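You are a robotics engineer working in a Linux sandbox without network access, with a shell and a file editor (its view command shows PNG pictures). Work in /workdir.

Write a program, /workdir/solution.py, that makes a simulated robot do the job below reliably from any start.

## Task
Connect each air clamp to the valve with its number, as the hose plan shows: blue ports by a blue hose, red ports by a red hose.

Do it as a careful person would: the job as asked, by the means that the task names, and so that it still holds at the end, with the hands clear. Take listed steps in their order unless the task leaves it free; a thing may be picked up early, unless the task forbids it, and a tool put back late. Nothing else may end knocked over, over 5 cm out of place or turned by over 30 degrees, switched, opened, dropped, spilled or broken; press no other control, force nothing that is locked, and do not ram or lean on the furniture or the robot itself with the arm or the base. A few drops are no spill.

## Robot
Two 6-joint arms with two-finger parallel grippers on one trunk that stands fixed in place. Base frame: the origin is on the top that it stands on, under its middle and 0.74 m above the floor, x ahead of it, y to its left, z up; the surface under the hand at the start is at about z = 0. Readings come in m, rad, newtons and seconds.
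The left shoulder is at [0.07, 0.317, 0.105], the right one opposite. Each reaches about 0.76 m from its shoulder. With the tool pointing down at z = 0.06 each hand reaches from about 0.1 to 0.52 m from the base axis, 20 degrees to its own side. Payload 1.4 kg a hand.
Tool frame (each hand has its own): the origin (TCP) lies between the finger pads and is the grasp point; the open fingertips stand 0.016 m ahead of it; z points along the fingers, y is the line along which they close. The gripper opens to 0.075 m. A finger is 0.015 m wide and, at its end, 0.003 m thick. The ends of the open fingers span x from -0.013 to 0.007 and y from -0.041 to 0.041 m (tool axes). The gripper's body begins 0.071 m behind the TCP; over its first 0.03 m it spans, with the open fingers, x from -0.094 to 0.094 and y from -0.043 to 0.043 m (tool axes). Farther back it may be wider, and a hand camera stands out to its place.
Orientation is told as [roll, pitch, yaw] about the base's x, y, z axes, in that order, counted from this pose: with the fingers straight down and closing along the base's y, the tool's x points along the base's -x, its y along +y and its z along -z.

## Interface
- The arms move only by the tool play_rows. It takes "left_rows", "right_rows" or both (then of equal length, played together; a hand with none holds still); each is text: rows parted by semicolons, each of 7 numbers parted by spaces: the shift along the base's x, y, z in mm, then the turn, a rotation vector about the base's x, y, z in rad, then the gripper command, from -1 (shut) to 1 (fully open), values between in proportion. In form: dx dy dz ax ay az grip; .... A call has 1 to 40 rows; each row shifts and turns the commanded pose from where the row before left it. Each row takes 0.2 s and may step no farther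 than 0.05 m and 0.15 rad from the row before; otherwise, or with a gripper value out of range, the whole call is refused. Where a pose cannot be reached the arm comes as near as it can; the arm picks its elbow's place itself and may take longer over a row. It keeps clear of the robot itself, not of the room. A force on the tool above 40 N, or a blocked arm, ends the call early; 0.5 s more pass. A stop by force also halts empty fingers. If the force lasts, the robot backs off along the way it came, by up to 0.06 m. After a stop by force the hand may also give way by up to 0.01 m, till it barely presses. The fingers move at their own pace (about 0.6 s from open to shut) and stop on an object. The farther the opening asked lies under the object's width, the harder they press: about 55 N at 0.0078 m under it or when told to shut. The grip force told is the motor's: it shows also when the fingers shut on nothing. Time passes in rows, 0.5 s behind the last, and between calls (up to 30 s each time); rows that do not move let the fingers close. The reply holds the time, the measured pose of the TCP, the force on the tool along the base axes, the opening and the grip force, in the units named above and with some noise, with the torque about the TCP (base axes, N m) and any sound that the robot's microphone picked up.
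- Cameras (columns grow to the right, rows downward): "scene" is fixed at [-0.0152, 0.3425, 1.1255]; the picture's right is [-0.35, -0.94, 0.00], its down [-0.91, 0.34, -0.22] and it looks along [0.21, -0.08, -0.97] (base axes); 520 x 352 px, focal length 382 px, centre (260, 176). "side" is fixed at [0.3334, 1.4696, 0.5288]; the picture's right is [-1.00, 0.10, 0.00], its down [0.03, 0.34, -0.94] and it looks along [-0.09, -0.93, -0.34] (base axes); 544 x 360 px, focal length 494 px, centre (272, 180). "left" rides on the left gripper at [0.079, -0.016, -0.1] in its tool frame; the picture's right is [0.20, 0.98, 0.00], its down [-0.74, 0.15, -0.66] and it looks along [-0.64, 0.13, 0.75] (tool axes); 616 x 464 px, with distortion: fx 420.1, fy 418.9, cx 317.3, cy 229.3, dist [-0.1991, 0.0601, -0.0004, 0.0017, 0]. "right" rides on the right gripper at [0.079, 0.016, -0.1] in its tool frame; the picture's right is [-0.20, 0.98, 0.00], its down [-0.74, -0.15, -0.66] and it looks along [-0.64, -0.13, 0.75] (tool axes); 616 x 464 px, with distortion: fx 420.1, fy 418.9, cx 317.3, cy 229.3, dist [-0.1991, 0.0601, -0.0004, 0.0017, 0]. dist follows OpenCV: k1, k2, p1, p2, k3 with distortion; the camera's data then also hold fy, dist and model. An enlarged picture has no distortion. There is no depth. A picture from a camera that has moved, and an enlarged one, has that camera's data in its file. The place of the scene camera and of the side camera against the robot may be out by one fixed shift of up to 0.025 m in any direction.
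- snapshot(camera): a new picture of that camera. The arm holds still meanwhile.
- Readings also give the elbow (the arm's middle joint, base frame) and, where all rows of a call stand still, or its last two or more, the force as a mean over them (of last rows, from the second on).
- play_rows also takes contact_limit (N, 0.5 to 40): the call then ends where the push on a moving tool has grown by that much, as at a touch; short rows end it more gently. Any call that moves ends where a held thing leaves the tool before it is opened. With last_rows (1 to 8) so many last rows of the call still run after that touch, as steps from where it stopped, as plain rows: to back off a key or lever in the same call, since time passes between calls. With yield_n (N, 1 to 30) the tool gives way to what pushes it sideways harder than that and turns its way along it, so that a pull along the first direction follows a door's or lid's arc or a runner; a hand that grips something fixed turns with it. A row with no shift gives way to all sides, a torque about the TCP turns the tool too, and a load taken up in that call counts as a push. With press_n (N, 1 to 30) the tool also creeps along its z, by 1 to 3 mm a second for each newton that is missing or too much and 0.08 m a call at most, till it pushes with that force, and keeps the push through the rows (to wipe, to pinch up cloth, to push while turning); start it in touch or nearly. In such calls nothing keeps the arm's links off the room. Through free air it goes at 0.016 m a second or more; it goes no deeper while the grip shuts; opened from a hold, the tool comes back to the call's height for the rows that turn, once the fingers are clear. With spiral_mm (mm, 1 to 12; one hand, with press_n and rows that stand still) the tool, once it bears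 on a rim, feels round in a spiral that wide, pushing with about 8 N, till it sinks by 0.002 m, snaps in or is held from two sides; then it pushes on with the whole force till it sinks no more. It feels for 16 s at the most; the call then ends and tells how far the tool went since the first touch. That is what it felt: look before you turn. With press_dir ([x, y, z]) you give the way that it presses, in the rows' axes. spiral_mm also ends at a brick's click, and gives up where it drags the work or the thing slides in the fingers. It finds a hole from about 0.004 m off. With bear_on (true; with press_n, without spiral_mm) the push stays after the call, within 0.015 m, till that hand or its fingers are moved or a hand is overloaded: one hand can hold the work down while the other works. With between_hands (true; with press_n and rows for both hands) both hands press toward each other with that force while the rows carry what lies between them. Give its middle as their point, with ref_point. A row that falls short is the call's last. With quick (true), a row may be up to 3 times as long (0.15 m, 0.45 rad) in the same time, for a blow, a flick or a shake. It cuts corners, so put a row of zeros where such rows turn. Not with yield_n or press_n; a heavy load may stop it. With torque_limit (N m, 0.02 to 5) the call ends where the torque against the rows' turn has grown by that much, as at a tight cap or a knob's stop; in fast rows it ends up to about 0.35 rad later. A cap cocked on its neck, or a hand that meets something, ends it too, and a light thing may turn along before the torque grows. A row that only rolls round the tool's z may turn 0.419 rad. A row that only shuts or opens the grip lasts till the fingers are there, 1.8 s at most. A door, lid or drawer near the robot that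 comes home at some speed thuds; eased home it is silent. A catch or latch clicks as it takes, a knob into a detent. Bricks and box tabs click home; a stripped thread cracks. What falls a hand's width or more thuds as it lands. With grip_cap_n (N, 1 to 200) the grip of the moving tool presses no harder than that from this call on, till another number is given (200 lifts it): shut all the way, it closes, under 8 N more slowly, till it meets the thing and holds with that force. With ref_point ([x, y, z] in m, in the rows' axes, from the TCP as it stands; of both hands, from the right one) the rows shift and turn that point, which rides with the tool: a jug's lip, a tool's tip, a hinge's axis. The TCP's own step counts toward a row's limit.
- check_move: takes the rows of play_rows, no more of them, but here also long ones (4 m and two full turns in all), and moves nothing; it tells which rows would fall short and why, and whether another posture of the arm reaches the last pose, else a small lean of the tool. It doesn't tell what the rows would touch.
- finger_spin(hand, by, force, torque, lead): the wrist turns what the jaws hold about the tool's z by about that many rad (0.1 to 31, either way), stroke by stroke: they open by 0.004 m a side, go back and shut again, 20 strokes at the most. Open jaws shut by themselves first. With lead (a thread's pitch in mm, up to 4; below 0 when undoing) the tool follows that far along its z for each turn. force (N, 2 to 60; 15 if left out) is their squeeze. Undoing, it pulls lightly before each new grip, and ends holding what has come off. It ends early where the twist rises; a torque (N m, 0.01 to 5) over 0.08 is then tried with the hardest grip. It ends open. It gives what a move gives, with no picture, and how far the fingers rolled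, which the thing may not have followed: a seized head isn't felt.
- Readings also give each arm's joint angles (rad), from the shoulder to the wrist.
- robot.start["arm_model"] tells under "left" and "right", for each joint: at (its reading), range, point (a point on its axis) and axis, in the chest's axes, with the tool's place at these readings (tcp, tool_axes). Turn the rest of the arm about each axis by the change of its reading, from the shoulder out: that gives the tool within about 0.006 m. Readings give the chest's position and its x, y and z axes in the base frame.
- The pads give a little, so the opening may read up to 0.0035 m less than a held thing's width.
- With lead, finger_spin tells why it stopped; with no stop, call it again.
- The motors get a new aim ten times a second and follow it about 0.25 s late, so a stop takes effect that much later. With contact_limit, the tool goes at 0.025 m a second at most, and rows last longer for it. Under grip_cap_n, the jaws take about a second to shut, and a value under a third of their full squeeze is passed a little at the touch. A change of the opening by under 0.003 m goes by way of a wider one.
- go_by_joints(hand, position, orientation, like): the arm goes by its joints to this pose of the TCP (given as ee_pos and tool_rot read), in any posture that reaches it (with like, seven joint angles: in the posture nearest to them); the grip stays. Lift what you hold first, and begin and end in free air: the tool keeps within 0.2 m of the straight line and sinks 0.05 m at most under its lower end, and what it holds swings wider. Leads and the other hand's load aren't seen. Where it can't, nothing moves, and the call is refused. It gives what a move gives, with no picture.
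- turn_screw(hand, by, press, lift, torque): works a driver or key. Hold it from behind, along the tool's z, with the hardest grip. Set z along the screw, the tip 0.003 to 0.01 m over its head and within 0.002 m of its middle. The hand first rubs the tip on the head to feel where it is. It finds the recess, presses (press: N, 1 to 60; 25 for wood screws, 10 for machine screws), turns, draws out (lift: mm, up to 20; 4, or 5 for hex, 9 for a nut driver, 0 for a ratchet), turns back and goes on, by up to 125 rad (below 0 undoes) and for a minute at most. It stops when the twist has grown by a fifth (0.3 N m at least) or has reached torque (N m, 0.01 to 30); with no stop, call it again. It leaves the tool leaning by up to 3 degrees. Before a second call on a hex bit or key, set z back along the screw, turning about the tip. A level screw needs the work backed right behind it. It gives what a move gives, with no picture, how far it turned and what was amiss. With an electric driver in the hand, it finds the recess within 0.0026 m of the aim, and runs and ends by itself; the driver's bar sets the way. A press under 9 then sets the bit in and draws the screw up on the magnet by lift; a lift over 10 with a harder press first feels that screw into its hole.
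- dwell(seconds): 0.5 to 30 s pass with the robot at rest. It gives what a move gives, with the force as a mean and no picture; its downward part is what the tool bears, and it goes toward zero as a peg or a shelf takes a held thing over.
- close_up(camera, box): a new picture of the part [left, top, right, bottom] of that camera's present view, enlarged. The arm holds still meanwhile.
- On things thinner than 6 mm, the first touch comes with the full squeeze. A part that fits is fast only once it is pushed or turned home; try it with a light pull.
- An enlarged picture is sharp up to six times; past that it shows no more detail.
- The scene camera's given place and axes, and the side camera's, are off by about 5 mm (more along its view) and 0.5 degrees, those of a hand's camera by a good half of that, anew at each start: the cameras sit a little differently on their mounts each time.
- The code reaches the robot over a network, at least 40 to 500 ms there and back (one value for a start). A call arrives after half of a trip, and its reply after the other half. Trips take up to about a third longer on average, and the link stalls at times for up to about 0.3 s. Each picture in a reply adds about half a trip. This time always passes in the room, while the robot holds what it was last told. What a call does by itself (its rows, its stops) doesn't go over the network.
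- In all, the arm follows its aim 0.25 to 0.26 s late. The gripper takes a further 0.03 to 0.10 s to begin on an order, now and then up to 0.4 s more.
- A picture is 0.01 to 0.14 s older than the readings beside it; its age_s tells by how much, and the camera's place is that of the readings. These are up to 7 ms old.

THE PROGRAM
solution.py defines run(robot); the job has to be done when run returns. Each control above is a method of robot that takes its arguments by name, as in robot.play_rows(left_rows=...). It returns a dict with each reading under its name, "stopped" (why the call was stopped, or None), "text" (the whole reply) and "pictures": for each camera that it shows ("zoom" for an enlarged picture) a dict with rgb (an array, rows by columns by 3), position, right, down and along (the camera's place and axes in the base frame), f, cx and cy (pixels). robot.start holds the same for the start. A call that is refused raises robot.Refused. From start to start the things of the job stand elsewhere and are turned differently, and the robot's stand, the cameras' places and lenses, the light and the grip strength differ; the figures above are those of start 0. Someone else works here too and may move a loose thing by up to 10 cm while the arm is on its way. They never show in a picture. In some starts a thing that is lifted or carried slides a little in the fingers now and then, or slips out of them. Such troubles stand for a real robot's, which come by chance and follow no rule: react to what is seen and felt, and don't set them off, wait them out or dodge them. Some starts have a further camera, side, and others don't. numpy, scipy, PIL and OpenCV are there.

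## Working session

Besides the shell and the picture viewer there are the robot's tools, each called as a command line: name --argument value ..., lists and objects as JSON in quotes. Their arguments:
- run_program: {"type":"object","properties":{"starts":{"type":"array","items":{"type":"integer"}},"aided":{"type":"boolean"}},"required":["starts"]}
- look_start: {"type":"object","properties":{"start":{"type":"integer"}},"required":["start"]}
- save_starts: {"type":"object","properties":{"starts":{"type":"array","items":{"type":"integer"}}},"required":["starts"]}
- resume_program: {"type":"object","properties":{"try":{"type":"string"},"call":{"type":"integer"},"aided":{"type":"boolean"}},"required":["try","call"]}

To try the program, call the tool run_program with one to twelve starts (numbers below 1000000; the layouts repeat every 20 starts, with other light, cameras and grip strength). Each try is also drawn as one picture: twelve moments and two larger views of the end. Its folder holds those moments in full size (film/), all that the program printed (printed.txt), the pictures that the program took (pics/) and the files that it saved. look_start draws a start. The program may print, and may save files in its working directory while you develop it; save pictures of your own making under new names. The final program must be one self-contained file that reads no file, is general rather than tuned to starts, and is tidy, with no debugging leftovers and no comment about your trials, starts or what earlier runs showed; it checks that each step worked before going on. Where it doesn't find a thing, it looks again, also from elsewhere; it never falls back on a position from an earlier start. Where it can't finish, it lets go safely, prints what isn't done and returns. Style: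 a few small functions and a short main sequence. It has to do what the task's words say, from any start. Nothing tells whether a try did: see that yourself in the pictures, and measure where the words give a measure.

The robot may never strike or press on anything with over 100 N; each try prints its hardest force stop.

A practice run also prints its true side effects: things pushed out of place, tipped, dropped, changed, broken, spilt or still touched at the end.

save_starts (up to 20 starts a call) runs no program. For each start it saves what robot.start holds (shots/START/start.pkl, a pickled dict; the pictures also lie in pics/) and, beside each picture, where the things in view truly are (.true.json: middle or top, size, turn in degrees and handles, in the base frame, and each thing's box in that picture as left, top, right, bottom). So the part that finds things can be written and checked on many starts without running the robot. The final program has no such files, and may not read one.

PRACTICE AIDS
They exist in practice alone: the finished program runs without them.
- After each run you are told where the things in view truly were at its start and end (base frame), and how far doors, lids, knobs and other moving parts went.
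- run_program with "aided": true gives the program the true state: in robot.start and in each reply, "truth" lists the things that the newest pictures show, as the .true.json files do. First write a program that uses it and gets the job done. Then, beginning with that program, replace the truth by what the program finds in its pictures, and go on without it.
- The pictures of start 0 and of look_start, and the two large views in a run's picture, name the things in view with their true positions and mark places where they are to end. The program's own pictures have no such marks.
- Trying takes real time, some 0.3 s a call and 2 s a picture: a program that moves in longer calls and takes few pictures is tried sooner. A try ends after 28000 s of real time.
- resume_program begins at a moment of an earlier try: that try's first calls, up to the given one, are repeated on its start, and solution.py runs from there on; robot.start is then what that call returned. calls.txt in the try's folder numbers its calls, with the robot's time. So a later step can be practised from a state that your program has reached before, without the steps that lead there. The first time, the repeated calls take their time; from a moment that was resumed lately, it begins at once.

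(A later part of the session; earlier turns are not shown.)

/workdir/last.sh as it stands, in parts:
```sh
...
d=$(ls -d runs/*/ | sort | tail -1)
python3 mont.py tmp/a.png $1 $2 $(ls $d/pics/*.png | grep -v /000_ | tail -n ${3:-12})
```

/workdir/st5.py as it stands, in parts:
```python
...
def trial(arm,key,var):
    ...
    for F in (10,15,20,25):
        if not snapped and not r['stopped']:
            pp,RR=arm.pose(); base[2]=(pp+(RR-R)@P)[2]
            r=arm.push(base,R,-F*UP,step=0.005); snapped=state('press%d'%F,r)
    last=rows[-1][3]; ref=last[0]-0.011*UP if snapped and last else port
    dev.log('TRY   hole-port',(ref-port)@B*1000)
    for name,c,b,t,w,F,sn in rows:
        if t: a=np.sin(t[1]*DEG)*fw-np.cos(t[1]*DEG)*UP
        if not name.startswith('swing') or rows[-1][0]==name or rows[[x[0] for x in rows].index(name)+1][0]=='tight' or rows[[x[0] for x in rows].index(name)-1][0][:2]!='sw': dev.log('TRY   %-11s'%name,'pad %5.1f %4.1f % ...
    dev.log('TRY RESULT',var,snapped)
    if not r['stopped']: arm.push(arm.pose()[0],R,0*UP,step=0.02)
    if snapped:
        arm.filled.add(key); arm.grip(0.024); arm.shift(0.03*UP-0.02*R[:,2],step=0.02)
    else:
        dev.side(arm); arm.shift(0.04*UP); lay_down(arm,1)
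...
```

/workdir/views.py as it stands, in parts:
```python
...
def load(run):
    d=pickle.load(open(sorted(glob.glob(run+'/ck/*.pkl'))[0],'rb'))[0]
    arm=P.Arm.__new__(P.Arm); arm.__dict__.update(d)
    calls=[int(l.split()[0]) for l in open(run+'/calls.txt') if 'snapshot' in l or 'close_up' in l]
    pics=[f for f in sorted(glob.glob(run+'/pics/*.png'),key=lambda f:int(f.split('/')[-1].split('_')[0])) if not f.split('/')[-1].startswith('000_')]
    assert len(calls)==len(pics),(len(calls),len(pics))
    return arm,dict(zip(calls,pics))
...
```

run_program --starts '[270,271,272,273,274,275,276,277,278,279,280,281]'

```text
start 270: the program ran to its end; ended at 1070 s after 721 calls; force stops 0; side effects: none; picture: runs/048_start270/film.png
truly, at the start (base frame, m): blue clamp hose middle [0.147, 0.605, 0.003]; blue hose plug middle [0.142, 0.49, 0.007], turned -173.0 degrees; blue hose plug middle [0.182, 0.495, 0.007], turned -173.0 degrees; red clamp hose middle [0.286, 0.599, 0.003]; red hose plug middle [0.262, 0.487, 0.007], turned 178.0 degrees; red hose plug middle [0.302, 0.486, 0.007], turned 178.0 degrees; blue clamp hose middle [0.358, 0.643, 0.003]; blue hose plug middle [0.38, 0.53, 0.007], turned -159.0 degrees; blue hose plug middle [0.417, 0.544, 0.007], turned -159.0 degrees; red clamp hose middle [0.546, 0.615, 0.003]; red hose plug middle [0.545, 0.501, 0.007], turned -170.0 degrees; red hose plug middle [0.584, 0.507, 0.007], turned -170.0 degrees; blue clamp hose middle [0.175, -0.141, 0.003]; blue hose plug middle [0.177, -0.027, 0.007], turned -11.0 degrees; blue hose plug middle [0.216, -0.034, 0.007], turned -11.0 degrees; red clamp hose middle [0.338, -0.105, 0.003]
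truly, at the end (base frame, m): blue clamp hose middle [0.394, 0.371, 0.108]; blue hose plug middle [0.466, 0.282, 0.055], turned -15.0 degrees; blue hose plug middle [0.265, 0.378, 0.056], turned 100.0 degrees; red clamp hose middle [0.459, 0.423, 0.093]; red hose plug middle [0.499, 0.346, 0.055], turned 7.0 degrees; red hose plug middle [0.365, 0.41, 0.055], turned 90.0 degrees; blue clamp hose middle [0.45, 0.411, 0.096]; blue hose plug middle [0.466, 0.346, 0.055], turned 5.0 degrees; blue hose plug middle [0.365, 0.377, 0.055], turned 84.0 degrees; red clamp hose middle [0.404, 0.375, 0.113]; red hose plug middle [0.265, 0.41, 0.055], turned 130.0 degrees; red hose plug middle [0.499, 0.282, 0.055], turned 93.0 degrees; blue clamp hose middle [0.395, 0.152, 0.075]; blue hose plug middle [0.265, 0.123, 0.055], turned -57.0 degrees; red clamp hose middle [0.457, 0.073, 0.077]; red hose plug middle [0.499, 0.154, 0.056], turned 14.0 degrees
clamp 3, red port: the plug does not sit well between the fingers
All eight hoses are connected.

start 271: the program ran to its end; ended at 1097 s after 702 calls; force stops 0; side effects: none; picture: runs/048_start271/film.png
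truly, at the start (base frame, m): blue clamp hose middle [0.139, 0.59, 0.003]; blue hose plug middle [0.174, 0.481, 0.007], turned -152.0 degrees; blue hose plug middle [0.21, 0.499, 0.007], turned -152.0 degrees; red clamp hose middle [0.304, 0.649, 0.003]; red hose plug middle [0.286, 0.536, 0.007], turned -179.0 degrees; red hose plug middle [0.326, 0.536, 0.007], turned -179.0 degrees; blue clamp hose middle [0.369, 0.631, 0.003]; blue hose plug middle [0.373, 0.516, 0.007], turned -167.0 degrees; blue hose plug middle [0.412, 0.525, 0.007], turned -167.0 degrees; red clamp hose middle [0.516, 0.628, 0.003]; red hose plug middle [0.516, 0.513, 0.007], turned -170.0 degrees; red hose plug middle [0.555, 0.52, 0.007], turned -170.0 degrees; blue clamp hose middle [0.145, -0.051, 0.003]; blue hose plug middle [0.089, 0.049, 0.007], turned 19.0 degrees; blue hose plug middle [0.126, 0.062, 0.007], turned 19.0 degrees; red clamp hose middle [0.256, -0.102, 0.003]
truly, at the end (base frame, m): blue clamp hose middle [0.387, 0.307, 0.074]; blue hose plug middle [0.466, 0.282, 0.055], turned -19.0 degrees; blue hose plug middle [0.265, 0.377, 0.055], turned 99.0 degrees; red clamp hose middle [0.469, 0.405, 0.066]; red hose plug middle [0.499, 0.346, 0.055], turned 8.0 degrees; red hose plug middle [0.365, 0.41, 0.055], turned 93.0 degrees; blue clamp hose middle [0.471, 0.353, 0.089]; blue hose plug middle [0.466, 0.346, 0.055], turned 6.0 degrees; blue hose plug middle [0.365, 0.377, 0.055], turned 83.0 degrees; red clamp hose middle [0.376, 0.335, 0.115]; red hose plug middle [0.499, 0.282, 0.055], turned -39.0 degrees; red hose plug middle [0.265, 0.41, 0.055], turned 100.0 degrees; blue clamp hose middle [0.395, 0.146, 0.114]; blue hose plug middle [0.466, 0.218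, 0.055], turned 79.0 degrees; blue hose plug middle [0.265, 0.123, 0.055], turned -56.0 degrees; red clamp hose middle [0.479, 0.134, 0.089]
All eight hoses are connected.

start 272: the program ran to its end; ended at 1718 s after 1009 calls; force stops 1, the hardest at 43 N; side effects: none; picture: runs/048_start272/film.png
truly, at the start (base frame, m): blue clamp hose middle [0.159, 0.475, 0.003]; blue hose plug middle [0.114, 0.37, 0.007], turned 167.0 degrees; blue hose plug middle [0.153, 0.361, 0.007], turned 167.0 degrees; red clamp hose middle [0.299, 0.642, 0.003]; red hose plug middle [0.28, 0.529, 0.007], turned -180.0 degrees; red hose plug middle [0.32, 0.529, 0.007], turned -180.0 degrees; blue clamp hose middle [0.443, 0.626, 0.003]; blue hose plug middle [0.384, 0.526, 0.007], turned 160.0 degrees; blue hose plug middle [0.422, 0.514, 0.007], turned 162.0 degrees; red clamp hose middle [0.46, 0.655, 0.005]; red hose plug middle [0.486, 0.538, 0.007], turned -160.0 degrees; red hose plug middle [0.527, 0.568, 0.007], turned -159.0 degrees; blue clamp hose middle [0.26, -0.112, 0.003]; blue hose plug middle [0.183, -0.026, 0.007], turned 33.0 degrees; blue hose plug middle [0.218, -0.008, 0.007], turned 29.0 degrees; red clamp hose middle [0.325, -0.132, 0.005]
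truly, at the end (base frame, m): blue clamp hose middle [0.393, 0.327, 0.072]; blue hose plug middle [0.467, 0.282, 0.055], turned -16.0 degrees; blue hose plug middle [0.265, 0.377, 0.055], turned 75.0 degrees; red clamp hose middle [0.47, 0.404, 0.066]; red hose plug middle [0.499, 0.346, 0.055], turned 8.0 degrees; red hose plug middle [0.365, 0.41, 0.056], turned 90.0 degrees; blue clamp hose middle [0.46, 0.328, 0.081]; blue hose plug middle [0.466, 0.346, 0.055], turned -33.0 degrees; blue hose plug middle [0.365, 0.377, 0.055], turned 84.0 degrees; red clamp hose middle [0.383, 0.338, 0.076]; red hose plug middle [0.499, 0.283, 0.057], turned -30.0 degrees; red hose plug middle [0.265, 0.41, 0.055], turned 130.0 degrees; blue clamp hose middle [0.417, 0.088, 0.097]; blue hose plug middle [0.466, 0.154, 0.055], turned 40.0 degrees; blue hose plug middle [0.365, 0.123, 0.055], turned 18.0 degrees; red clamp hose middle [0.43, 0.1, 0.106]
clamp 1, blue port: the fingers did not close on the plug
All eight hoses are connected.

start 273: the program ran to its end; ended at 2095 s after 1233 calls; force stops 0; side effects: none; picture: runs/048_start273/film.png
truly, at the start (base frame, m): blue clamp hose middle [0.229, 0.565, 0.003]; blue hose plug middle [0.157, 0.476, 0.007], turned 151.0 degrees; blue hose plug middle [0.192, 0.457, 0.007], turned 151.0 degrees; red clamp hose middle [0.319, 0.631, 0.003]; red hose plug middle [0.3, 0.518, 0.007], turned -179.0 degrees; red hose plug middle [0.34, 0.518, 0.007], turned -179.0 degrees; blue clamp hose middle [0.44, 0.64, 0.003]; blue hose plug middle [0.387, 0.538, 0.007], turned 163.0 degrees; blue hose plug middle [0.425, 0.526, 0.007], turned 163.0 degrees; red clamp hose middle [0.553, 0.629,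 0.003]; red hose plug middle [0.52, 0.519, 0.007], turned 174.0 degrees; red hose plug middle [0.56, 0.514, 0.007], turned 174.0 degrees; blue clamp hose middle [0.138, -0.047, 0.003]; blue hose plug middle [0.131, 0.067, 0.007], turned -7.0 degrees; blue hose plug middle [0.171, 0.062, 0.007], turned -7.0 degrees; red clamp hose middle [0.346, -0.12, 0.003]
truly, at the end (base frame, m): blue clamp hose middle [0.4, 0.345, 0.103]; blue hose plug middle [0.467, 0.282, 0.055], turned -16.0 degrees; blue hose plug middle [0.265, 0.377, 0.055], turned 100.0 degrees; red clamp hose middle [0.464, 0.419, 0.082]; red hose plug middle [0.499, 0.346, 0.055], turned 6.0 degrees; red hose plug middle [0.365, 0.41, 0.055], turned 95.0 degrees; blue clamp hose middle [0.446, 0.309, 0.081]; blue hose plug middle [0.466, 0.346, 0.055], turned 5.0 degrees; blue hose plug middle [0.365, 0.377, 0.055], turned 54.0 degrees; red clamp hose middle [0.391, 0.358, 0.115]; red hose plug middle [0.499, 0.282, 0.055], turned -22.0 degrees; red hose plug middle [0.266, 0.41, 0.055], turned 100.0 degrees; blue clamp hose middle [0.393, 0.142, 0.08]; blue hose plug middle [0.466, 0.218, 0.055], turned 110.0 degrees; blue hose plug middle [0.265, 0.123, 0.055], turned -55.0 degrees; red clamp hose middle [0.451, 0.13, 0.096]
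clamp 3, red port: the fingers did not close on the plug
clamp 3, red port: the plug does not sit well between the fingers
clamp 3, red port: the plug does not sit well between the fingers
clamp 3, red port: the fingers did not close on the plug
clamp 3, red port: the plug does not sit well between the fingers
clamp 3, red port: the plug does not sit well between the fingers
clamp 3, red port: its plug does not sit well between the fingers
valve 3, red port: its plug does not sit well between the fingers
valve 3, red port: its plug does not sit well between the fingers
All eight hoses are connected.

start 274: the program ran to its end; ended at 1222 s after 831 calls; force stops 0; side effects: none; picture: runs/048_start274/film.png
truly, at the start (base frame, m): blue clamp hose middle [0.091, 0.548, 0.003]; blue hose plug middle [0.103, 0.434, 0.007], turned -164.0 degrees; blue hose plug middle [0.141, 0.445, 0.007], turned -164.0 degrees; red clamp hose middle [0.341, 0.636, 0.003]; red hose plug middle [0.31, 0.526, 0.007], turned 175.0 degrees; red hose plug middle [0.35, 0.522, 0.007], turned 175.0 degrees; blue clamp hose middle [0.444, 0.649, 0.003]; blue hose plug middle [0.394, 0.539, 0.007], turned 162.0 degrees; blue hose plug middle [0.436, 0.542, 0.007], turned 161.0 degrees; red clamp hose middle [0.511, 0.61, 0.003]; red hose plug middle [0.506, 0.496, 0.007], turned -178.0 degrees; red hose plug middle [0.545, 0.501, 0.007], turned -170.0 degrees; blue clamp hose middle [0.06, -0.058, 0.003]; blue hose plug middle [0.107, 0.046, 0.007], turned -34.0 degrees; blue hose plug middle [0.14, 0.023, 0.007], turned -34.0 degrees; red clamp hose middle [0.283, -0.13, 0.003]
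truly, at the end (base frame, m): blue clamp hose middle [0.4, 0.348, 0.101]; blue hose plug middle [0.467, 0.282, 0.055], turned -19.0 degrees; blue hose plug middle [0.265, 0.377, 0.055], turned 100.0 degrees; red clamp hose middle [0.462, 0.425, 0.101]; red hose plug middle [0.499, 0.346, 0.055], turned 8.0 degrees; red hose plug middle [0.365, 0.41, 0.055], turned 96.0 degrees; blue clamp hose middle [0.45, 0.317, 0.088]; blue hose plug middle [0.365, 0.377, 0.055], turned 87.0 degrees; red clamp hose middle [0.391, 0.361, 0.111]; red hose plug middle [0.499, 0.282, 0.055], turned -22.0 degrees; red hose plug middle [0.265, 0.41, 0.055], turned 128.0 degrees; blue clamp hose middle [0.381, 0.14, 0.125]; blue hose plug middle [0.466, 0.218, 0.055], turned 49.0 degrees; blue hose plug middle [0.265, 0.123, 0.055], turned -54.0 degrees; red clamp hose middle [0.46, 0.075, 0.099]; red hose plug middle [0.499, 0.154, 0.055], turned 51.0 degrees
All eight hoses are connected.

start 275: the program ran to its end; ended at 1066 s after 717 calls; force stops 0; side effects: none; picture: runs/048_start275/film.png
truly, at the start (base frame, m): blue clamp hose middle [0.247, 0.643, 0.003]; blue hose plug middle [0.196, 0.541, 0.007], turned 164.0 degrees; blue hose plug middle [0.235, 0.529, 0.007], turned 164.0 degrees; red clamp hose middle [0.324, 0.629, 0.003]; red hose plug middle [0.307, 0.516, 0.007], turned -179.0 degrees; red hose plug middle [0.347, 0.517, 0.007], turned -179.0 degrees; blue clamp hose middle [0.39, 0.609, 0.003]; blue hose plug middle [0.388, 0.494, 0.007], turned -171.0 degrees; blue hose plug middle [0.427, 0.501, 0.007], turned -171.0 degrees; red clamp hose middle [0.469, 0.634, 0.003]; red hose plug middle [0.497, 0.523, 0.007], turned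 -156.0 degrees; red hose plug middle [0.533, 0.539, 0.007], turned -156.0 degrees; blue clamp hose middle [0.191, -0.051, 0.003]; blue hose plug middle [0.123, 0.041, 0.007], turned 26.0 degrees; blue hose plug middle [0.159, 0.059, 0.007], turned 26.0 degrees; red clamp hose middle [0.402, -0.139, 0.004]
truly, at the end (base frame, m): blue clamp hose middle [0.399, 0.347, 0.083]; blue hose plug middle [0.467, 0.282, 0.055], turned -18.0 degrees; blue hose plug middle [0.265, 0.377, 0.055], turned 105.0 degrees; red clamp hose middle [0.469, 0.401, 0.066]; red hose plug middle [0.499, 0.346, 0.055], turned 6.0 degrees; red hose plug middle [0.365, 0.41, 0.055], turned 93.0 degrees; blue clamp hose middle [0.469, 0.351, 0.088]; blue hose plug middle [0.466, 0.346, 0.055], turned 7.0 degrees; blue hose plug middle [0.365, 0.377, 0.055], turned 84.0 degrees; red clamp hose middle [0.373, 0.336, 0.107]; red hose plug middle [0.498, 0.282, 0.055], turned -22.0 degrees; red hose plug middle [0.265, 0.41, 0.055], turned 128.0 degrees; blue clamp hose middle [0.391, 0.131, 0.112]; blue hose plug middle [0.265, 0.123, 0.055], turned -56.0 degrees; red clamp hose middle [0.461, 0.091, 0.068]; red hose plug middle [0.499, 0.154, 0.055], turned 128.0 degrees
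All eight hoses are connected.

start 276: the program ran to its end; ended at 1348 s after 747 calls; force stops 1, the hardest at 50 N; side effects: none; picture: runs/048_start276/film.png
truly, at the start (base frame, m): blue clamp hose middle [0.23, 0.63, 0.004]; blue hose plug middle [0.175, 0.531, 0.007], turned 158.0 degrees; blue hose plug middle [0.215, 0.515, 0.007], turned 165.0 degrees; red clamp hose middle [0.263, 0.629, 0.005]; red hose plug middle [0.285, 0.519, 0.007], turned -160.0 degrees; red hose plug middle [0.328, 0.531, 0.007], turned -153.0 degrees; blue clamp hose middle [0.396, 0.655, 0.003]; blue hose plug middle [0.391, 0.541, 0.007], turned -172.0 degrees; blue hose plug middle [0.431, 0.546, 0.007], turned -172.0 degrees; red clamp hose middle [0.494, 0.619, 0.003]; red hose plug middle [0.507, 0.505, 0.007], turned -163.0 degrees; red hose plug middle [0.546, 0.516, 0.007], turned -163.0 degrees; blue clamp hose middle [0.128, 0.023, 0.003]; blue hose plug middle [0.098, 0.133, 0.007], turned 5.0 degrees; blue hose plug middle [0.138, 0.137, 0.007], turned 5.0 degrees; red clamp hose middle [0.285, -0.155, 0.003]
truly, at the end (base frame, m): blue clamp hose middle [0.441, 0.413, 0.092]; blue hose plug middle [0.365, 0.377, 0.056], turned 83.0 degrees; blue hose plug middle [0.466, 0.346, 0.055], turned -174.0 degrees; red clamp hose middle [0.459, 0.426, 0.087]; red hose plug middle [0.499, 0.346, 0.055], turned 20.0 degrees; red hose plug middle [0.365, 0.41, 0.055], turned 95.0 degrees; blue clamp hose middle [0.383, 0.369, 0.135]; blue hose plug middle [0.265, 0.377, 0.055], turned 100.0 degrees; blue hose plug middle [0.466, 0.282, 0.055], turned 70.0 degrees; red clamp hose middle [0.388, 0.351, 0.127]; red hose plug middle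 [0.499, 0.282, 0.055], turned -25.0 degrees; red hose plug middle [0.265, 0.41, 0.056], turned 129.0 degrees; blue clamp hose middle [0.385, 0.152, 0.1]; blue hose plug middle [0.265, 0.123, 0.055], turned -56.0 degrees; blue hose plug middle [0.465, 0.218, 0.055], turned -47.0 degrees; red clamp hose middle [0.459, 0.077, 0.104]
clamp 1, blue port: the plug does not sit well between the fingers
All eight hoses are connected.

start 277: the program ran to its end; ended at 1144 s after 804 calls; force stops 3, the hardest at 42 N; side effects: none; picture: runs/048_start277/film.png
truly, at the start (base frame, m): blue clamp hose middle [0.188, 0.616, 0.003]; blue hose plug middle [0.201, 0.502, 0.007], turned -163.0 degrees; blue hose plug middle [0.24, 0.514, 0.007], turned -163.0 degrees; red clamp hose middle [0.335, 0.649, 0.003]; red hose plug middle [0.303, 0.539, 0.007], turned 174.0 degrees; red hose plug middle [0.342, 0.535, 0.007], turned 174.0 degrees; blue clamp hose middle [0.444, 0.604, 0.003]; blue hose plug middle [0.391, 0.503, 0.007], turned 162.0 degrees; blue hose plug middle [0.429, 0.49, 0.007], turned 162.0 degrees; red clamp hose middle [0.548, 0.618, 0.003]; red hose plug middle [0.504, 0.512, 0.007], turned 167.0 degrees; red hose plug middle [0.543, 0.503, 0.007], turned 167.0 degrees; blue clamp hose middle [0.137, -0.03, 0.003]; blue hose plug middle [0.128, 0.084, 0.007], turned -6.0 degrees; blue hose plug middle [0.168, 0.08, 0.007], turned -6.0 degrees; red clamp hose middle [0.28, -0.105, 0.003]
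truly, at the end (base frame, m): blue clamp hose middle [0.397, 0.365, 0.102]; blue hose plug middle [0.466, 0.282, 0.055], turned -16.0 degrees; blue hose plug middle [0.265, 0.377, 0.055], turned 100.0 degrees; red clamp hose middle [0.475, 0.381, 0.067]; red hose plug middle [0.499, 0.346, 0.055], turned 5.0 degrees; red hose plug middle [0.365, 0.41, 0.055], turned 91.0 degrees; blue clamp hose middle [0.47, 0.361, 0.1]; blue hose plug middle [0.466, 0.347, 0.055], turned 41.0 degrees; blue hose plug middle [0.365, 0.377, 0.055], turned 86.0 degrees; red clamp hose middle [0.398, 0.374, 0.1]; red hose plug middle [0.499, 0.282, 0.056], turned 8.0 degrees; red hose plug middle [0.265, 0.41, 0.055], turned 101.0 degrees; blue clamp hose middle [0.393, 0.144, 0.094]; blue hose plug middle [0.466, 0.218, 0.055], turned 77.0 degrees; blue hose plug middle [0.265, 0.123, 0.055], turned -55.0 degrees; red clamp hose middle [0.453, 0.068, 0.081]
All eight hoses are connected.

start 278: the program ran to its end; ended at 1140 s after 731 calls; force stops 1, the hardest at 184 N; side effects: none; picture: runs/048_start278/film.png
truly, at the start (base frame, m): blue clamp hose middle [0.23, 0.606, 0.003]; blue hose plug middle [0.178, 0.504, 0.007], turned 163.0 degrees; blue hose plug middle [0.216, 0.492, 0.007], turned 163.0 degrees; red clamp hose middle [0.332, 0.628, 0.003]; red hose plug middle [0.304, 0.517, 0.007], turned 176.0 degrees; red hose plug middle [0.344, 0.514, 0.007], turned 176.0 degrees; blue clamp hose middle [0.41, 0.637, 0.003]; blue hose plug middle [0.394, 0.524, 0.007], turned -178.0 degrees; blue hose plug middle [0.434, 0.525, 0.007], turned -178.0 degrees; red clamp hose middle [0.562, 0.639, 0.003]; red hose plug middle [0.512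, 0.536, 0.007], turned 164.0 degrees; red hose plug middle [0.551, 0.525, 0.007], turned 164.0 degrees; blue clamp hose middle [0.166, -0.025, 0.003]; blue hose plug middle [0.11, 0.075, 0.007], turned 19.0 degrees; blue hose plug middle [0.148, 0.088, 0.007], turned 19.0 degrees; red clamp hose middle [0.29, -0.146, 0.003]
truly, at the end (base frame, m): blue clamp hose middle [0.398, 0.352, 0.103]; blue hose plug middle [0.467, 0.282, 0.055], turned -18.0 degrees; blue hose plug middle [0.265, 0.377, 0.055], turned 100.0 degrees; red clamp hose middle [0.467, 0.411, 0.075]; red hose plug middle [0.499, 0.346, 0.055], turned 7.0 degrees; red hose plug middle [0.365, 0.41, 0.055], turned 88.0 degrees; blue clamp hose middle [0.443, 0.413, 0.106]; blue hose plug middle [0.466, 0.346, 0.055], turned 9.0 degrees; blue hose plug middle [0.365, 0.377, 0.055], turned 88.0 degrees; red clamp hose middle [0.393, 0.363, 0.113]; red hose plug middle [0.499, 0.282, 0.055], turned -15.0 degrees; red hose plug middle [0.265, 0.41, 0.055], turned 104.0 degrees; blue clamp hose middle [0.387, 0.146, 0.116]; blue hose plug middle [0.465, 0.218, 0.055], turned 108.0 degrees; blue hose plug middle [0.265, 0.123, 0.055], turned -61.0 degrees; red clamp hose middle [0.452, 0.077, 0.101]
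All eight hoses are connected.

start 279: the program ran to its end; ended at 1346 s after 896 calls; force stops 0; side effects: none; picture: runs/048_start279/film.png
truly, at the start (base frame, m): blue clamp hose middle [0.126, 0.586, 0.003]; blue hose plug middle [0.126, 0.471, 0.007], turned -170.0 degrees; blue hose plug middle [0.166, 0.479, 0.007], turned -170.0 degrees; red clamp hose middle [0.294, 0.601, 0.003]; red hose plug middle [0.301, 0.486, 0.007], turned -167.0 degrees; red hose plug middle [0.34, 0.495, 0.007], turned -167.0 degrees; blue clamp hose middle [0.412, 0.628, 0.003]; blue hose plug middle [0.388, 0.516, 0.007], turned 178.0 degrees; blue hose plug middle [0.428, 0.515, 0.007], turned 178.0 degrees; red clamp hose middle [0.558, 0.609, 0.003]; red hose plug middle [0.545, 0.495, 0.007], turned -177.0 degrees; red hose plug middle [0.585, 0.498, 0.007], turned -177.0 degrees; blue clamp hose middle [0.204, -0.064, 0.003]; blue hose plug middle [0.127, 0.021, 0.007], turned 32.0 degrees; blue hose plug middle [0.16, 0.042, 0.007], turned 33.0 degrees; red clamp hose middle [0.318, -0.1, 0.004]
truly, at the end (base frame, m): blue clamp hose middle [0.382, 0.316, 0.093]; blue hose plug middle [0.466, 0.282, 0.055], turned -18.0 degrees; blue hose plug middle [0.265, 0.377, 0.056], turned 96.0 degrees; red clamp hose middle [0.458, 0.424, 0.079]; red hose plug middle [0.499, 0.346, 0.055], turned 3.0 degrees; red hose plug middle [0.365, 0.41, 0.055], turned 89.0 degrees; blue clamp hose middle [0.45, 0.411, 0.085]; blue hose plug middle [0.465, 0.346, 0.055], turned -1.0 degrees; blue hose plug middle [0.365, 0.377, 0.055], turned 84.0 degrees; red clamp hose middle [0.376, 0.32, 0.087]; red hose plug middle [0.265, 0.41, 0.056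], turned 99.0 degrees; red hose plug middle [0.499, 0.282, 0.056], turned 96.0 degrees; blue clamp hose middle [0.429, 0.11, 0.084]; blue hose plug middle [0.365, 0.123, 0.056], turned -23.0 degrees; blue hose plug middle [0.465, 0.218, 0.056], turned 171.0 degrees; red clamp hose middle [0.414, 0.095, 0.087]
valve 4, blue port: the plug does not sit well between the fingers
valve 4, blue port: the plug does not sit well between the fingers
valve 3, blue port: its plug could not be picked up
All eight hoses are connected.

start 280: the program ran to its end; ended at 3640 s after 2523 calls; force stops 3, the hardest at 43 N; side effects: none; picture: runs/048_start280/film.png
truly, at the start (base frame, m): blue clamp hose middle [0.164, 0.512, 0.003]; blue hose plug middle [0.128, 0.403, 0.007], turned 172.0 degrees; blue hose plug middle [0.168, 0.398, 0.007], turned 172.0 degrees; red clamp hose middle [0.336, 0.607, 0.003]; red hose plug middle [0.293, 0.501, 0.007], turned 165.0 degrees; red hose plug middle [0.333, 0.493, 0.007], turned 169.0 degrees; blue clamp hose middle [0.402, 0.596, 0.003]; blue hose plug middle [0.386, 0.484, 0.007], turned 178.0 degrees; blue hose plug middle [0.424, 0.482, 0.007], turned -177.0 degrees; red clamp hose middle [0.52, 0.646, 0.003]; red hose plug middle [0.472, 0.542, 0.007], turned 165.0 degrees; red hose plug middle [0.511, 0.532, 0.007], turned 165.0 degrees; blue clamp hose middle [0.209, -0.124, 0.003]; blue hose plug middle [0.162, -0.021, 0.007], turned 16.0 degrees; blue hose plug middle [0.2, -0.008, 0.007], turned 15.0 degrees; red clamp hose middle [0.294, -0.137, 0.003]
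truly, at the end (base frame, m): blue clamp hose middle [0.459, 0.39, 0.068]; blue hose plug middle [0.466, 0.346, 0.055], turned 25.0 degrees; blue hose plug middle [0.365, 0.377, 0.058], turned 47.0 degrees; red clamp hose middle [0.447, 0.343, 0.076]; red hose plug middle [0.499, 0.346, 0.055], turned 6.0 degrees; red hose plug middle [0.365, 0.41, 0.055], turned 93.0 degrees; blue clamp hose middle [0.32, 0.48, 0.037]; blue hose plug middle [0.366, 0.587, 0.007], turned -159.0 degrees; blue hose plug middle [0.265, 0.377, 0.055], turned -138.0 degrees; red clamp hose middle [0.403, 0.388, 0.081]; red hose plug middle [0.499, 0.282, 0.055], turned -17.0 degrees; red hose plug middle [0.265, 0.41, 0.055], turned 95.0 degrees; blue clamp hose middle [0.209, -0.124, 0.003]; blue hose plug middle [0.162, -0.021, 0.007], turned 16.0 degrees; blue hose plug middle [0.2, -0.008, 0.007], turned 15.0 degrees; red clamp hose middle [0.294, -0.137, 0.003]
valve 1, blue port: the plug did not click in
valve 1, blue port: the arm caught on something
valve 2, blue port: its plug does not sit well between the fingers
valve 2, blue port: the plug is not seen between the fingers
valve 2, blue port: its plug does not sit well between the fingers
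valve 2, blue port: its plug does not sit well between the fingers
valve 2, blue port: its plug does not sit well between the fingers
valve 2, blue port: its plug does not sit well between the fingers
valve 2, blue port: its plug does not sit well between the fingers
valve 2, blue port: its plug does not sit well between the fingers
valve 2, blue port: the plug slipped out of the fingers
valve 2, blue port: its plug does not sit well between the fingers
valve 2, blue port: its plug does not sit well between the fingers
valve 2, blue port: its plug does not sit well between the fingers
valve 2, blue port: its plug does not sit well between the fingers
valve 2, blue port: its plug does not sit well between the fingers
valve 2, blue port: the plug slipped out of the fingers
valve 2, blue port: its plug does not sit well between the fingers
valve 2, blue port: its plug does not sit well between the fingers
valve 2, blue port: the plug does not sit well between the fingers
valve 2, blue port: its plug does not sit well between the fingers
valve 2, blue port: its plug does not sit well between the fingers
valve 2, blue port: its plug does not sit well between the fingers
valve 2, blue port: its plug does not sit well between the fingers
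valve 2, blue port: its plug does not sit well between the fingers
valve 2, blue port: its plug does not sit well between the fingers
valve 2, blue port: its plug does not sit well between the fingers
valve 2, blue port: the plug is not seen between the fingers
valve 2, blue port: its plug does not sit well between the fingers
valve 2, blue port: its plug does not sit well between the fingers
valve 2, blue port: the plug slipped out of the fingers
valve 2, blue port: the plug does not sit well between the fingers
Not connected: valve 2 blue, clamp 4 red, valve 4 red, clamp 4 blue, valve 4 blue, clamp 3 red, valve 3 red, clamp 3 blue, valve 3 blue

start 281: the program ran to its end; ended at 1179 s after 813 calls; force stops 2, the hardest at 42 N; side effects: none; picture: runs/048_start281/film.png
truly, at the start (base frame, m): blue clamp hose middle [0.193, 0.622, 0.003]; blue hose plug middle [0.148, 0.516, 0.007], turned 167.0 degrees; blue hose plug middle [0.187, 0.507, 0.007], turned 167.0 degrees; red clamp hose middle [0.38, 0.618, 0.004]; red hose plug middle [0.303, 0.532, 0.007], turned 153.0 degrees; red hose plug middle [0.34, 0.51, 0.007], turned 147.0 degrees; blue clamp hose middle [0.392, 0.64, 0.005]; blue hose plug middle [0.393, 0.524, 0.007], turned -171.0 degrees; blue hose plug middle [0.432, 0.534, 0.007], turned -168.0 degrees; red clamp hose middle [0.51, 0.636, 0.003]; red hose plug middle [0.487, 0.524, 0.007], turned 178.0 degrees; red hose plug middle [0.527, 0.523, 0.007], turned 178.0 degrees; blue clamp hose middle [0.182, 0.022, 0.003]; blue hose plug middle [0.097, 0.099, 0.007], turned 38.0 degrees; blue hose plug middle [0.129, 0.123, 0.007], turned 38.0 degrees; red clamp hose middle [0.336, -0.107, 0.003]
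truly, at the end (base frame, m): blue clamp hose middle [0.401, 0.347, 0.103]; blue hose plug middle [0.467, 0.282, 0.055], turned -19.0 degrees; blue hose plug middle [0.265, 0.377, 0.055], turned 100.0 degrees; red clamp hose middle [0.451, 0.413, 0.064]; red hose plug middle [0.499, 0.346, 0.055], turned -40.0 degrees; red hose plug middle [0.365, 0.41, 0.055], turned 96.0 degrees; blue clamp hose middle [0.431, 0.41, 0.08]; blue hose plug middle [0.466, 0.347, 0.055], turned 94.0 degrees; blue hose plug middle [0.365, 0.377, 0.055], turned -155.0 degrees; red clamp hose middle [0.394, 0.36, 0.113]; red hose plug middle [0.499, 0.282, 0.055], turned -20.0 degrees; red hose plug middle [0.266, 0.41, 0.055], turned 99.0 degrees; blue clamp hose middle [0.364, 0.215, 0.095]; blue hose plug middle [0.265, 0.123, 0.055], turned -57.0 degrees; blue hose plug middle [0.466, 0.219, 0.055], turned -106.0 degrees; red clamp hose middle [0.456, 0.084, 0.066]
valve 1, blue port: the plug does not sit well between the fingers
clamp 3, red port: the plug does not sit well between the fingers
All eight hoses are connected.
```

```bash
cd /workdir; ls runs/048_start278; ls runs/048_start278/pics | wc -l; ls runs/048_start278/pics | head -8; grep -v -E "s (play_rows|snapshot|close_up)$" runs/048_start278/calls.txt | head -20; cat runs/048_start278/pics/$(ls runs/048_start278/pics | grep json | sed -n 30p); ls runs/048_start278/film
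```

```text
calls.txt
film
film.png
pics
printed.txt
solution.py
328
000_left.json
000_left.png
000_right.json
000_right.png
000_scene.json
000_scene.png
000_side.json
000_side.png
{"position": [0.3089, 0.2593, 0.0995], "right": [-0.8856, 0.4486, -0.1201], "down": [-0.1274, 0.014, 0.9918], "along": [0.4465, 0.8936, 0.0447], "f": 653.6, "cx": 293.2, "cy": 396.6, "age_s": 0.087}00_0s.png
01_44s.png
02_94s.png
03_133s.png
04_189s.png
05_263s.png
06_409s.png
07_566s.png
08_707s.png
09_826s.png
10_1017s.png
11_1140s.png
```

View /workdir/runs/048_start280/film.png

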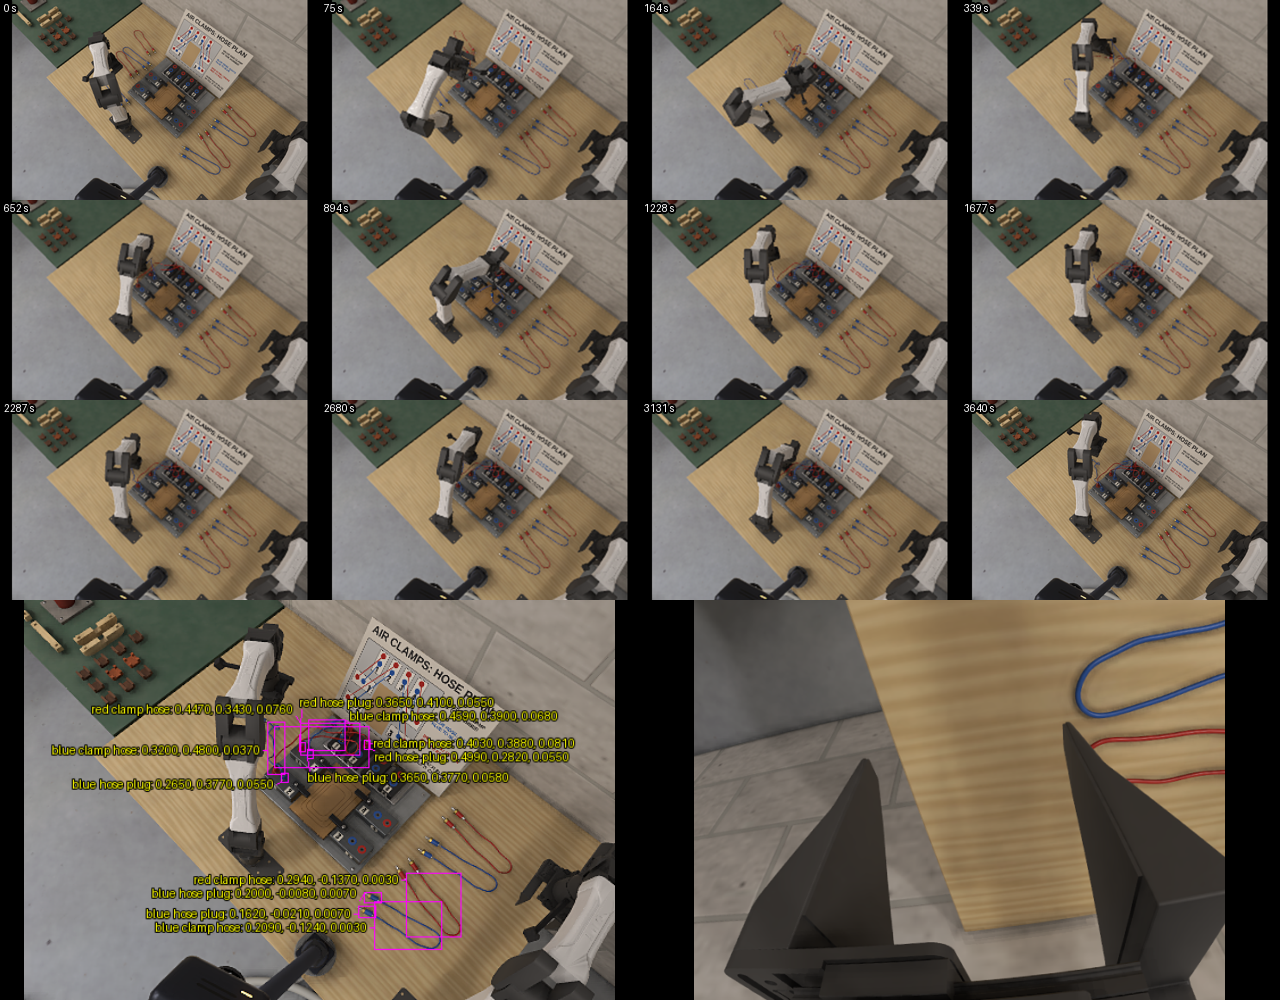

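```bash
cd /workdir && ls runs/048_start280/pics/*.png | wc -l; ls runs/048_start280/pics/*.png | sed -n '300,304p'; cat > pm.py <<'E'
# pm.py run from to [cols] [scale]: montage of the program's pictures with call number, time and tool place
import sys,glob,json,cv2,numpy as np,re
run='runs/'+sys.argv[1]; a,b=int(sys.argv[2]),int(sys.argv[3]); cols=int(sys.argv[4]) if len(sys.argv)>4 else 6; sc=float(sys.argv[5]) if len(sys.argv)>5 else 0.5
calls=[l.split() for l in open(run+'/calls.txt')]; shots=[c for c in calls if c[3] in('snapshot','close_up')]
files=sorted([f for f in glob.glob(run+'/pics/*.png') if not f.split('/')[-1].startswith('000_')],key=lambda f:int(f.split('/')[-1].split('_')[0]))
ims=[]
for i,f in enumerate(files):
    if not a<=i<=b: continue
    j=json.load(open(f[:-3]+'json')); im=cv2.resize(cv2.imread(f),(int(616*sc),int(464*sc)),interpolation=cv2.INTER_AREA); im=np.clip(im*1.25,0,255).astype(np.uint8)
    e=(np.array(j['position'])-[0.355,0.25,0])*1000
    cv2.putText(im,'%d c%s %ss'%(i,shots[i][0],shots[i][1][:-2]),(3,14),0,0.5,(0,255,255),1); cv2.putText(im,'%.0f %.0f %.0f'%tuple(e),(3,im.shape[0]-5),0,0.5,(0,255,255),1); ims.append(im)
while len(ims)%cols: ims.append(0*ims[0])
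cv2.imwrite('tmp/a.jpg',np.vstack([np.hstack(ims[i:i+cols]) for i in range(0,len(ims),cols)])); print(len(files),len(shots))
E
python3 pm.py 048_start280 300 329
```

```text
548
runs/048_start280/pics/2225_zoom.png
runs/048_start280/pics/222_zoom.png
runs/048_start280/pics/2235_zoom.png
runs/048_start280/pics/2240_zoom.png
runs/048_start280/pics/2247_zoom.png
544 544
```

View /workdir/tmp/a.jpg

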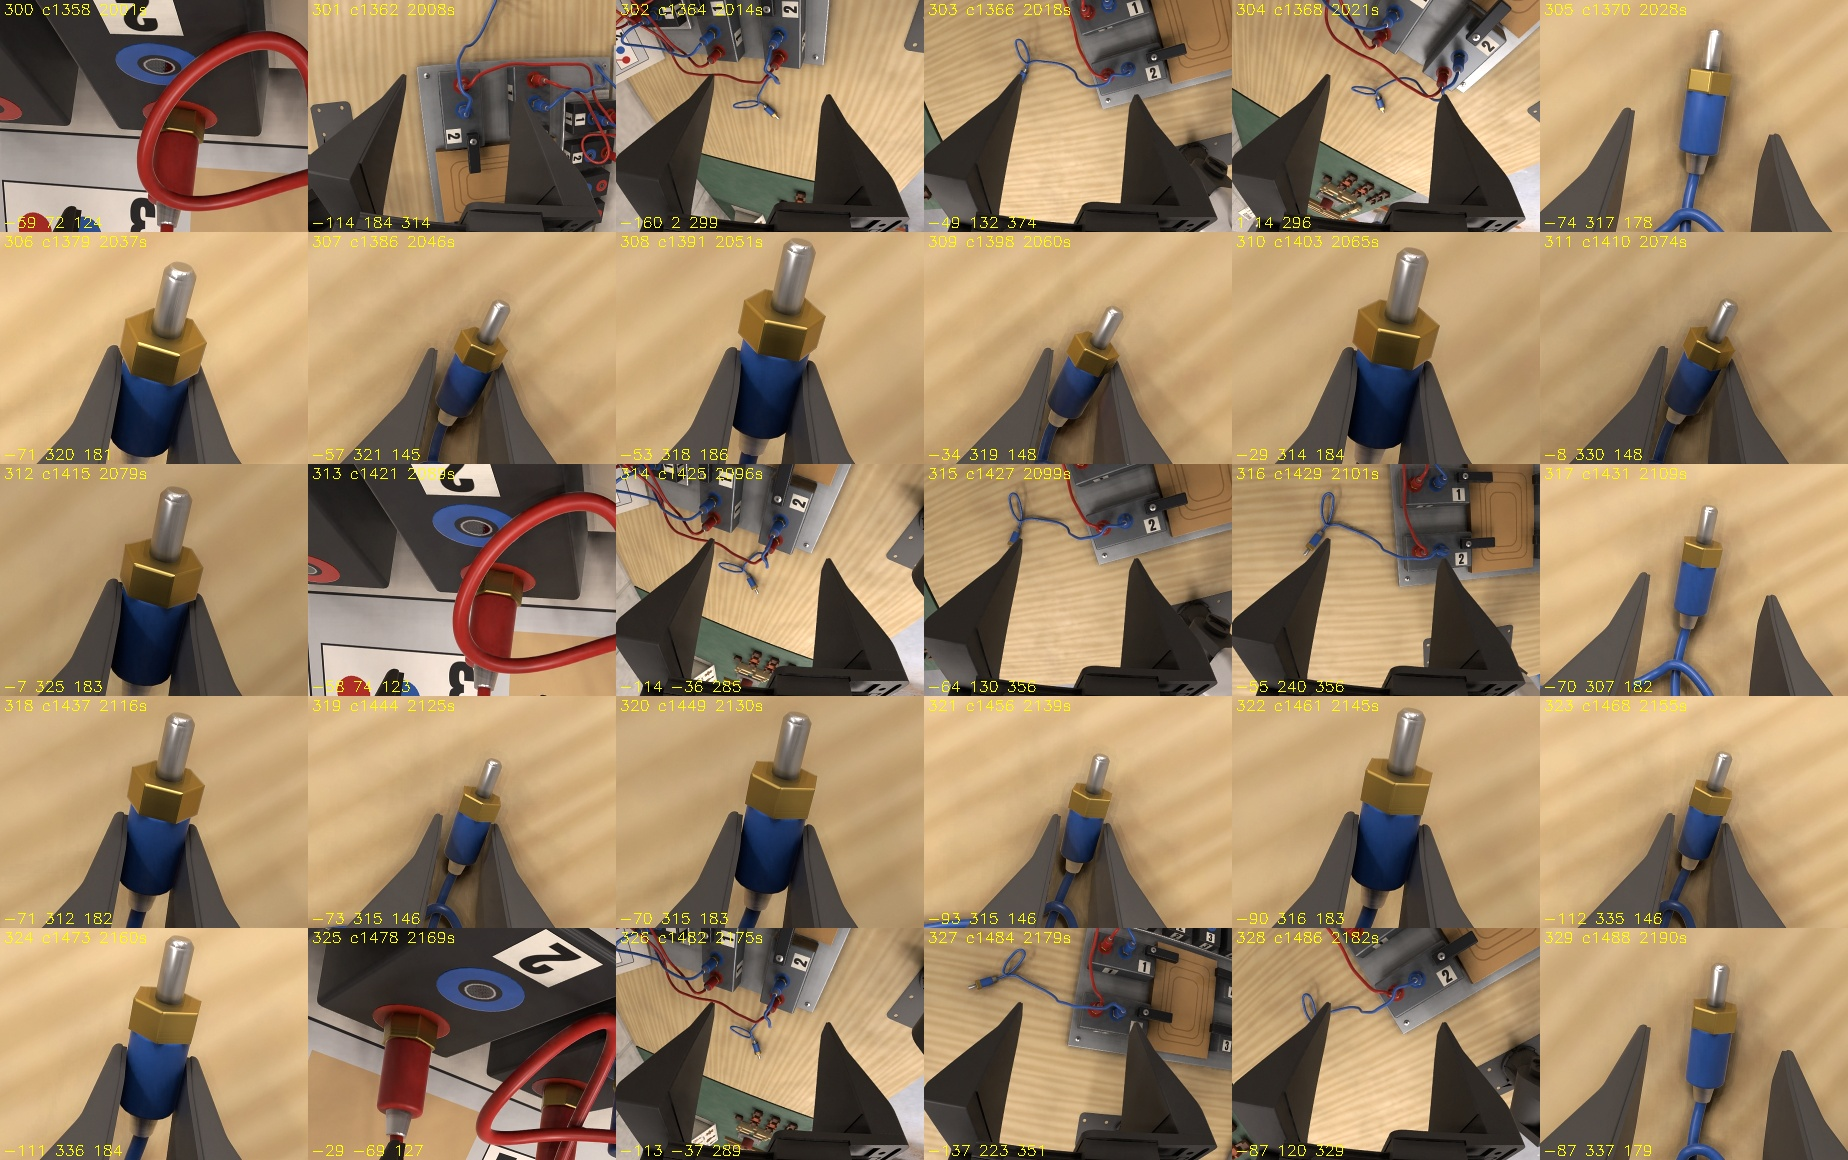

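```bash
cd /workdir && python3 pm.py 048_start280 130 177 8 0.38; cp tmp/a.jpg tmp/b.jpg;  python3 pm.py 048_start273 130 177 8 0.38
```

```text
544 544
280 280
```

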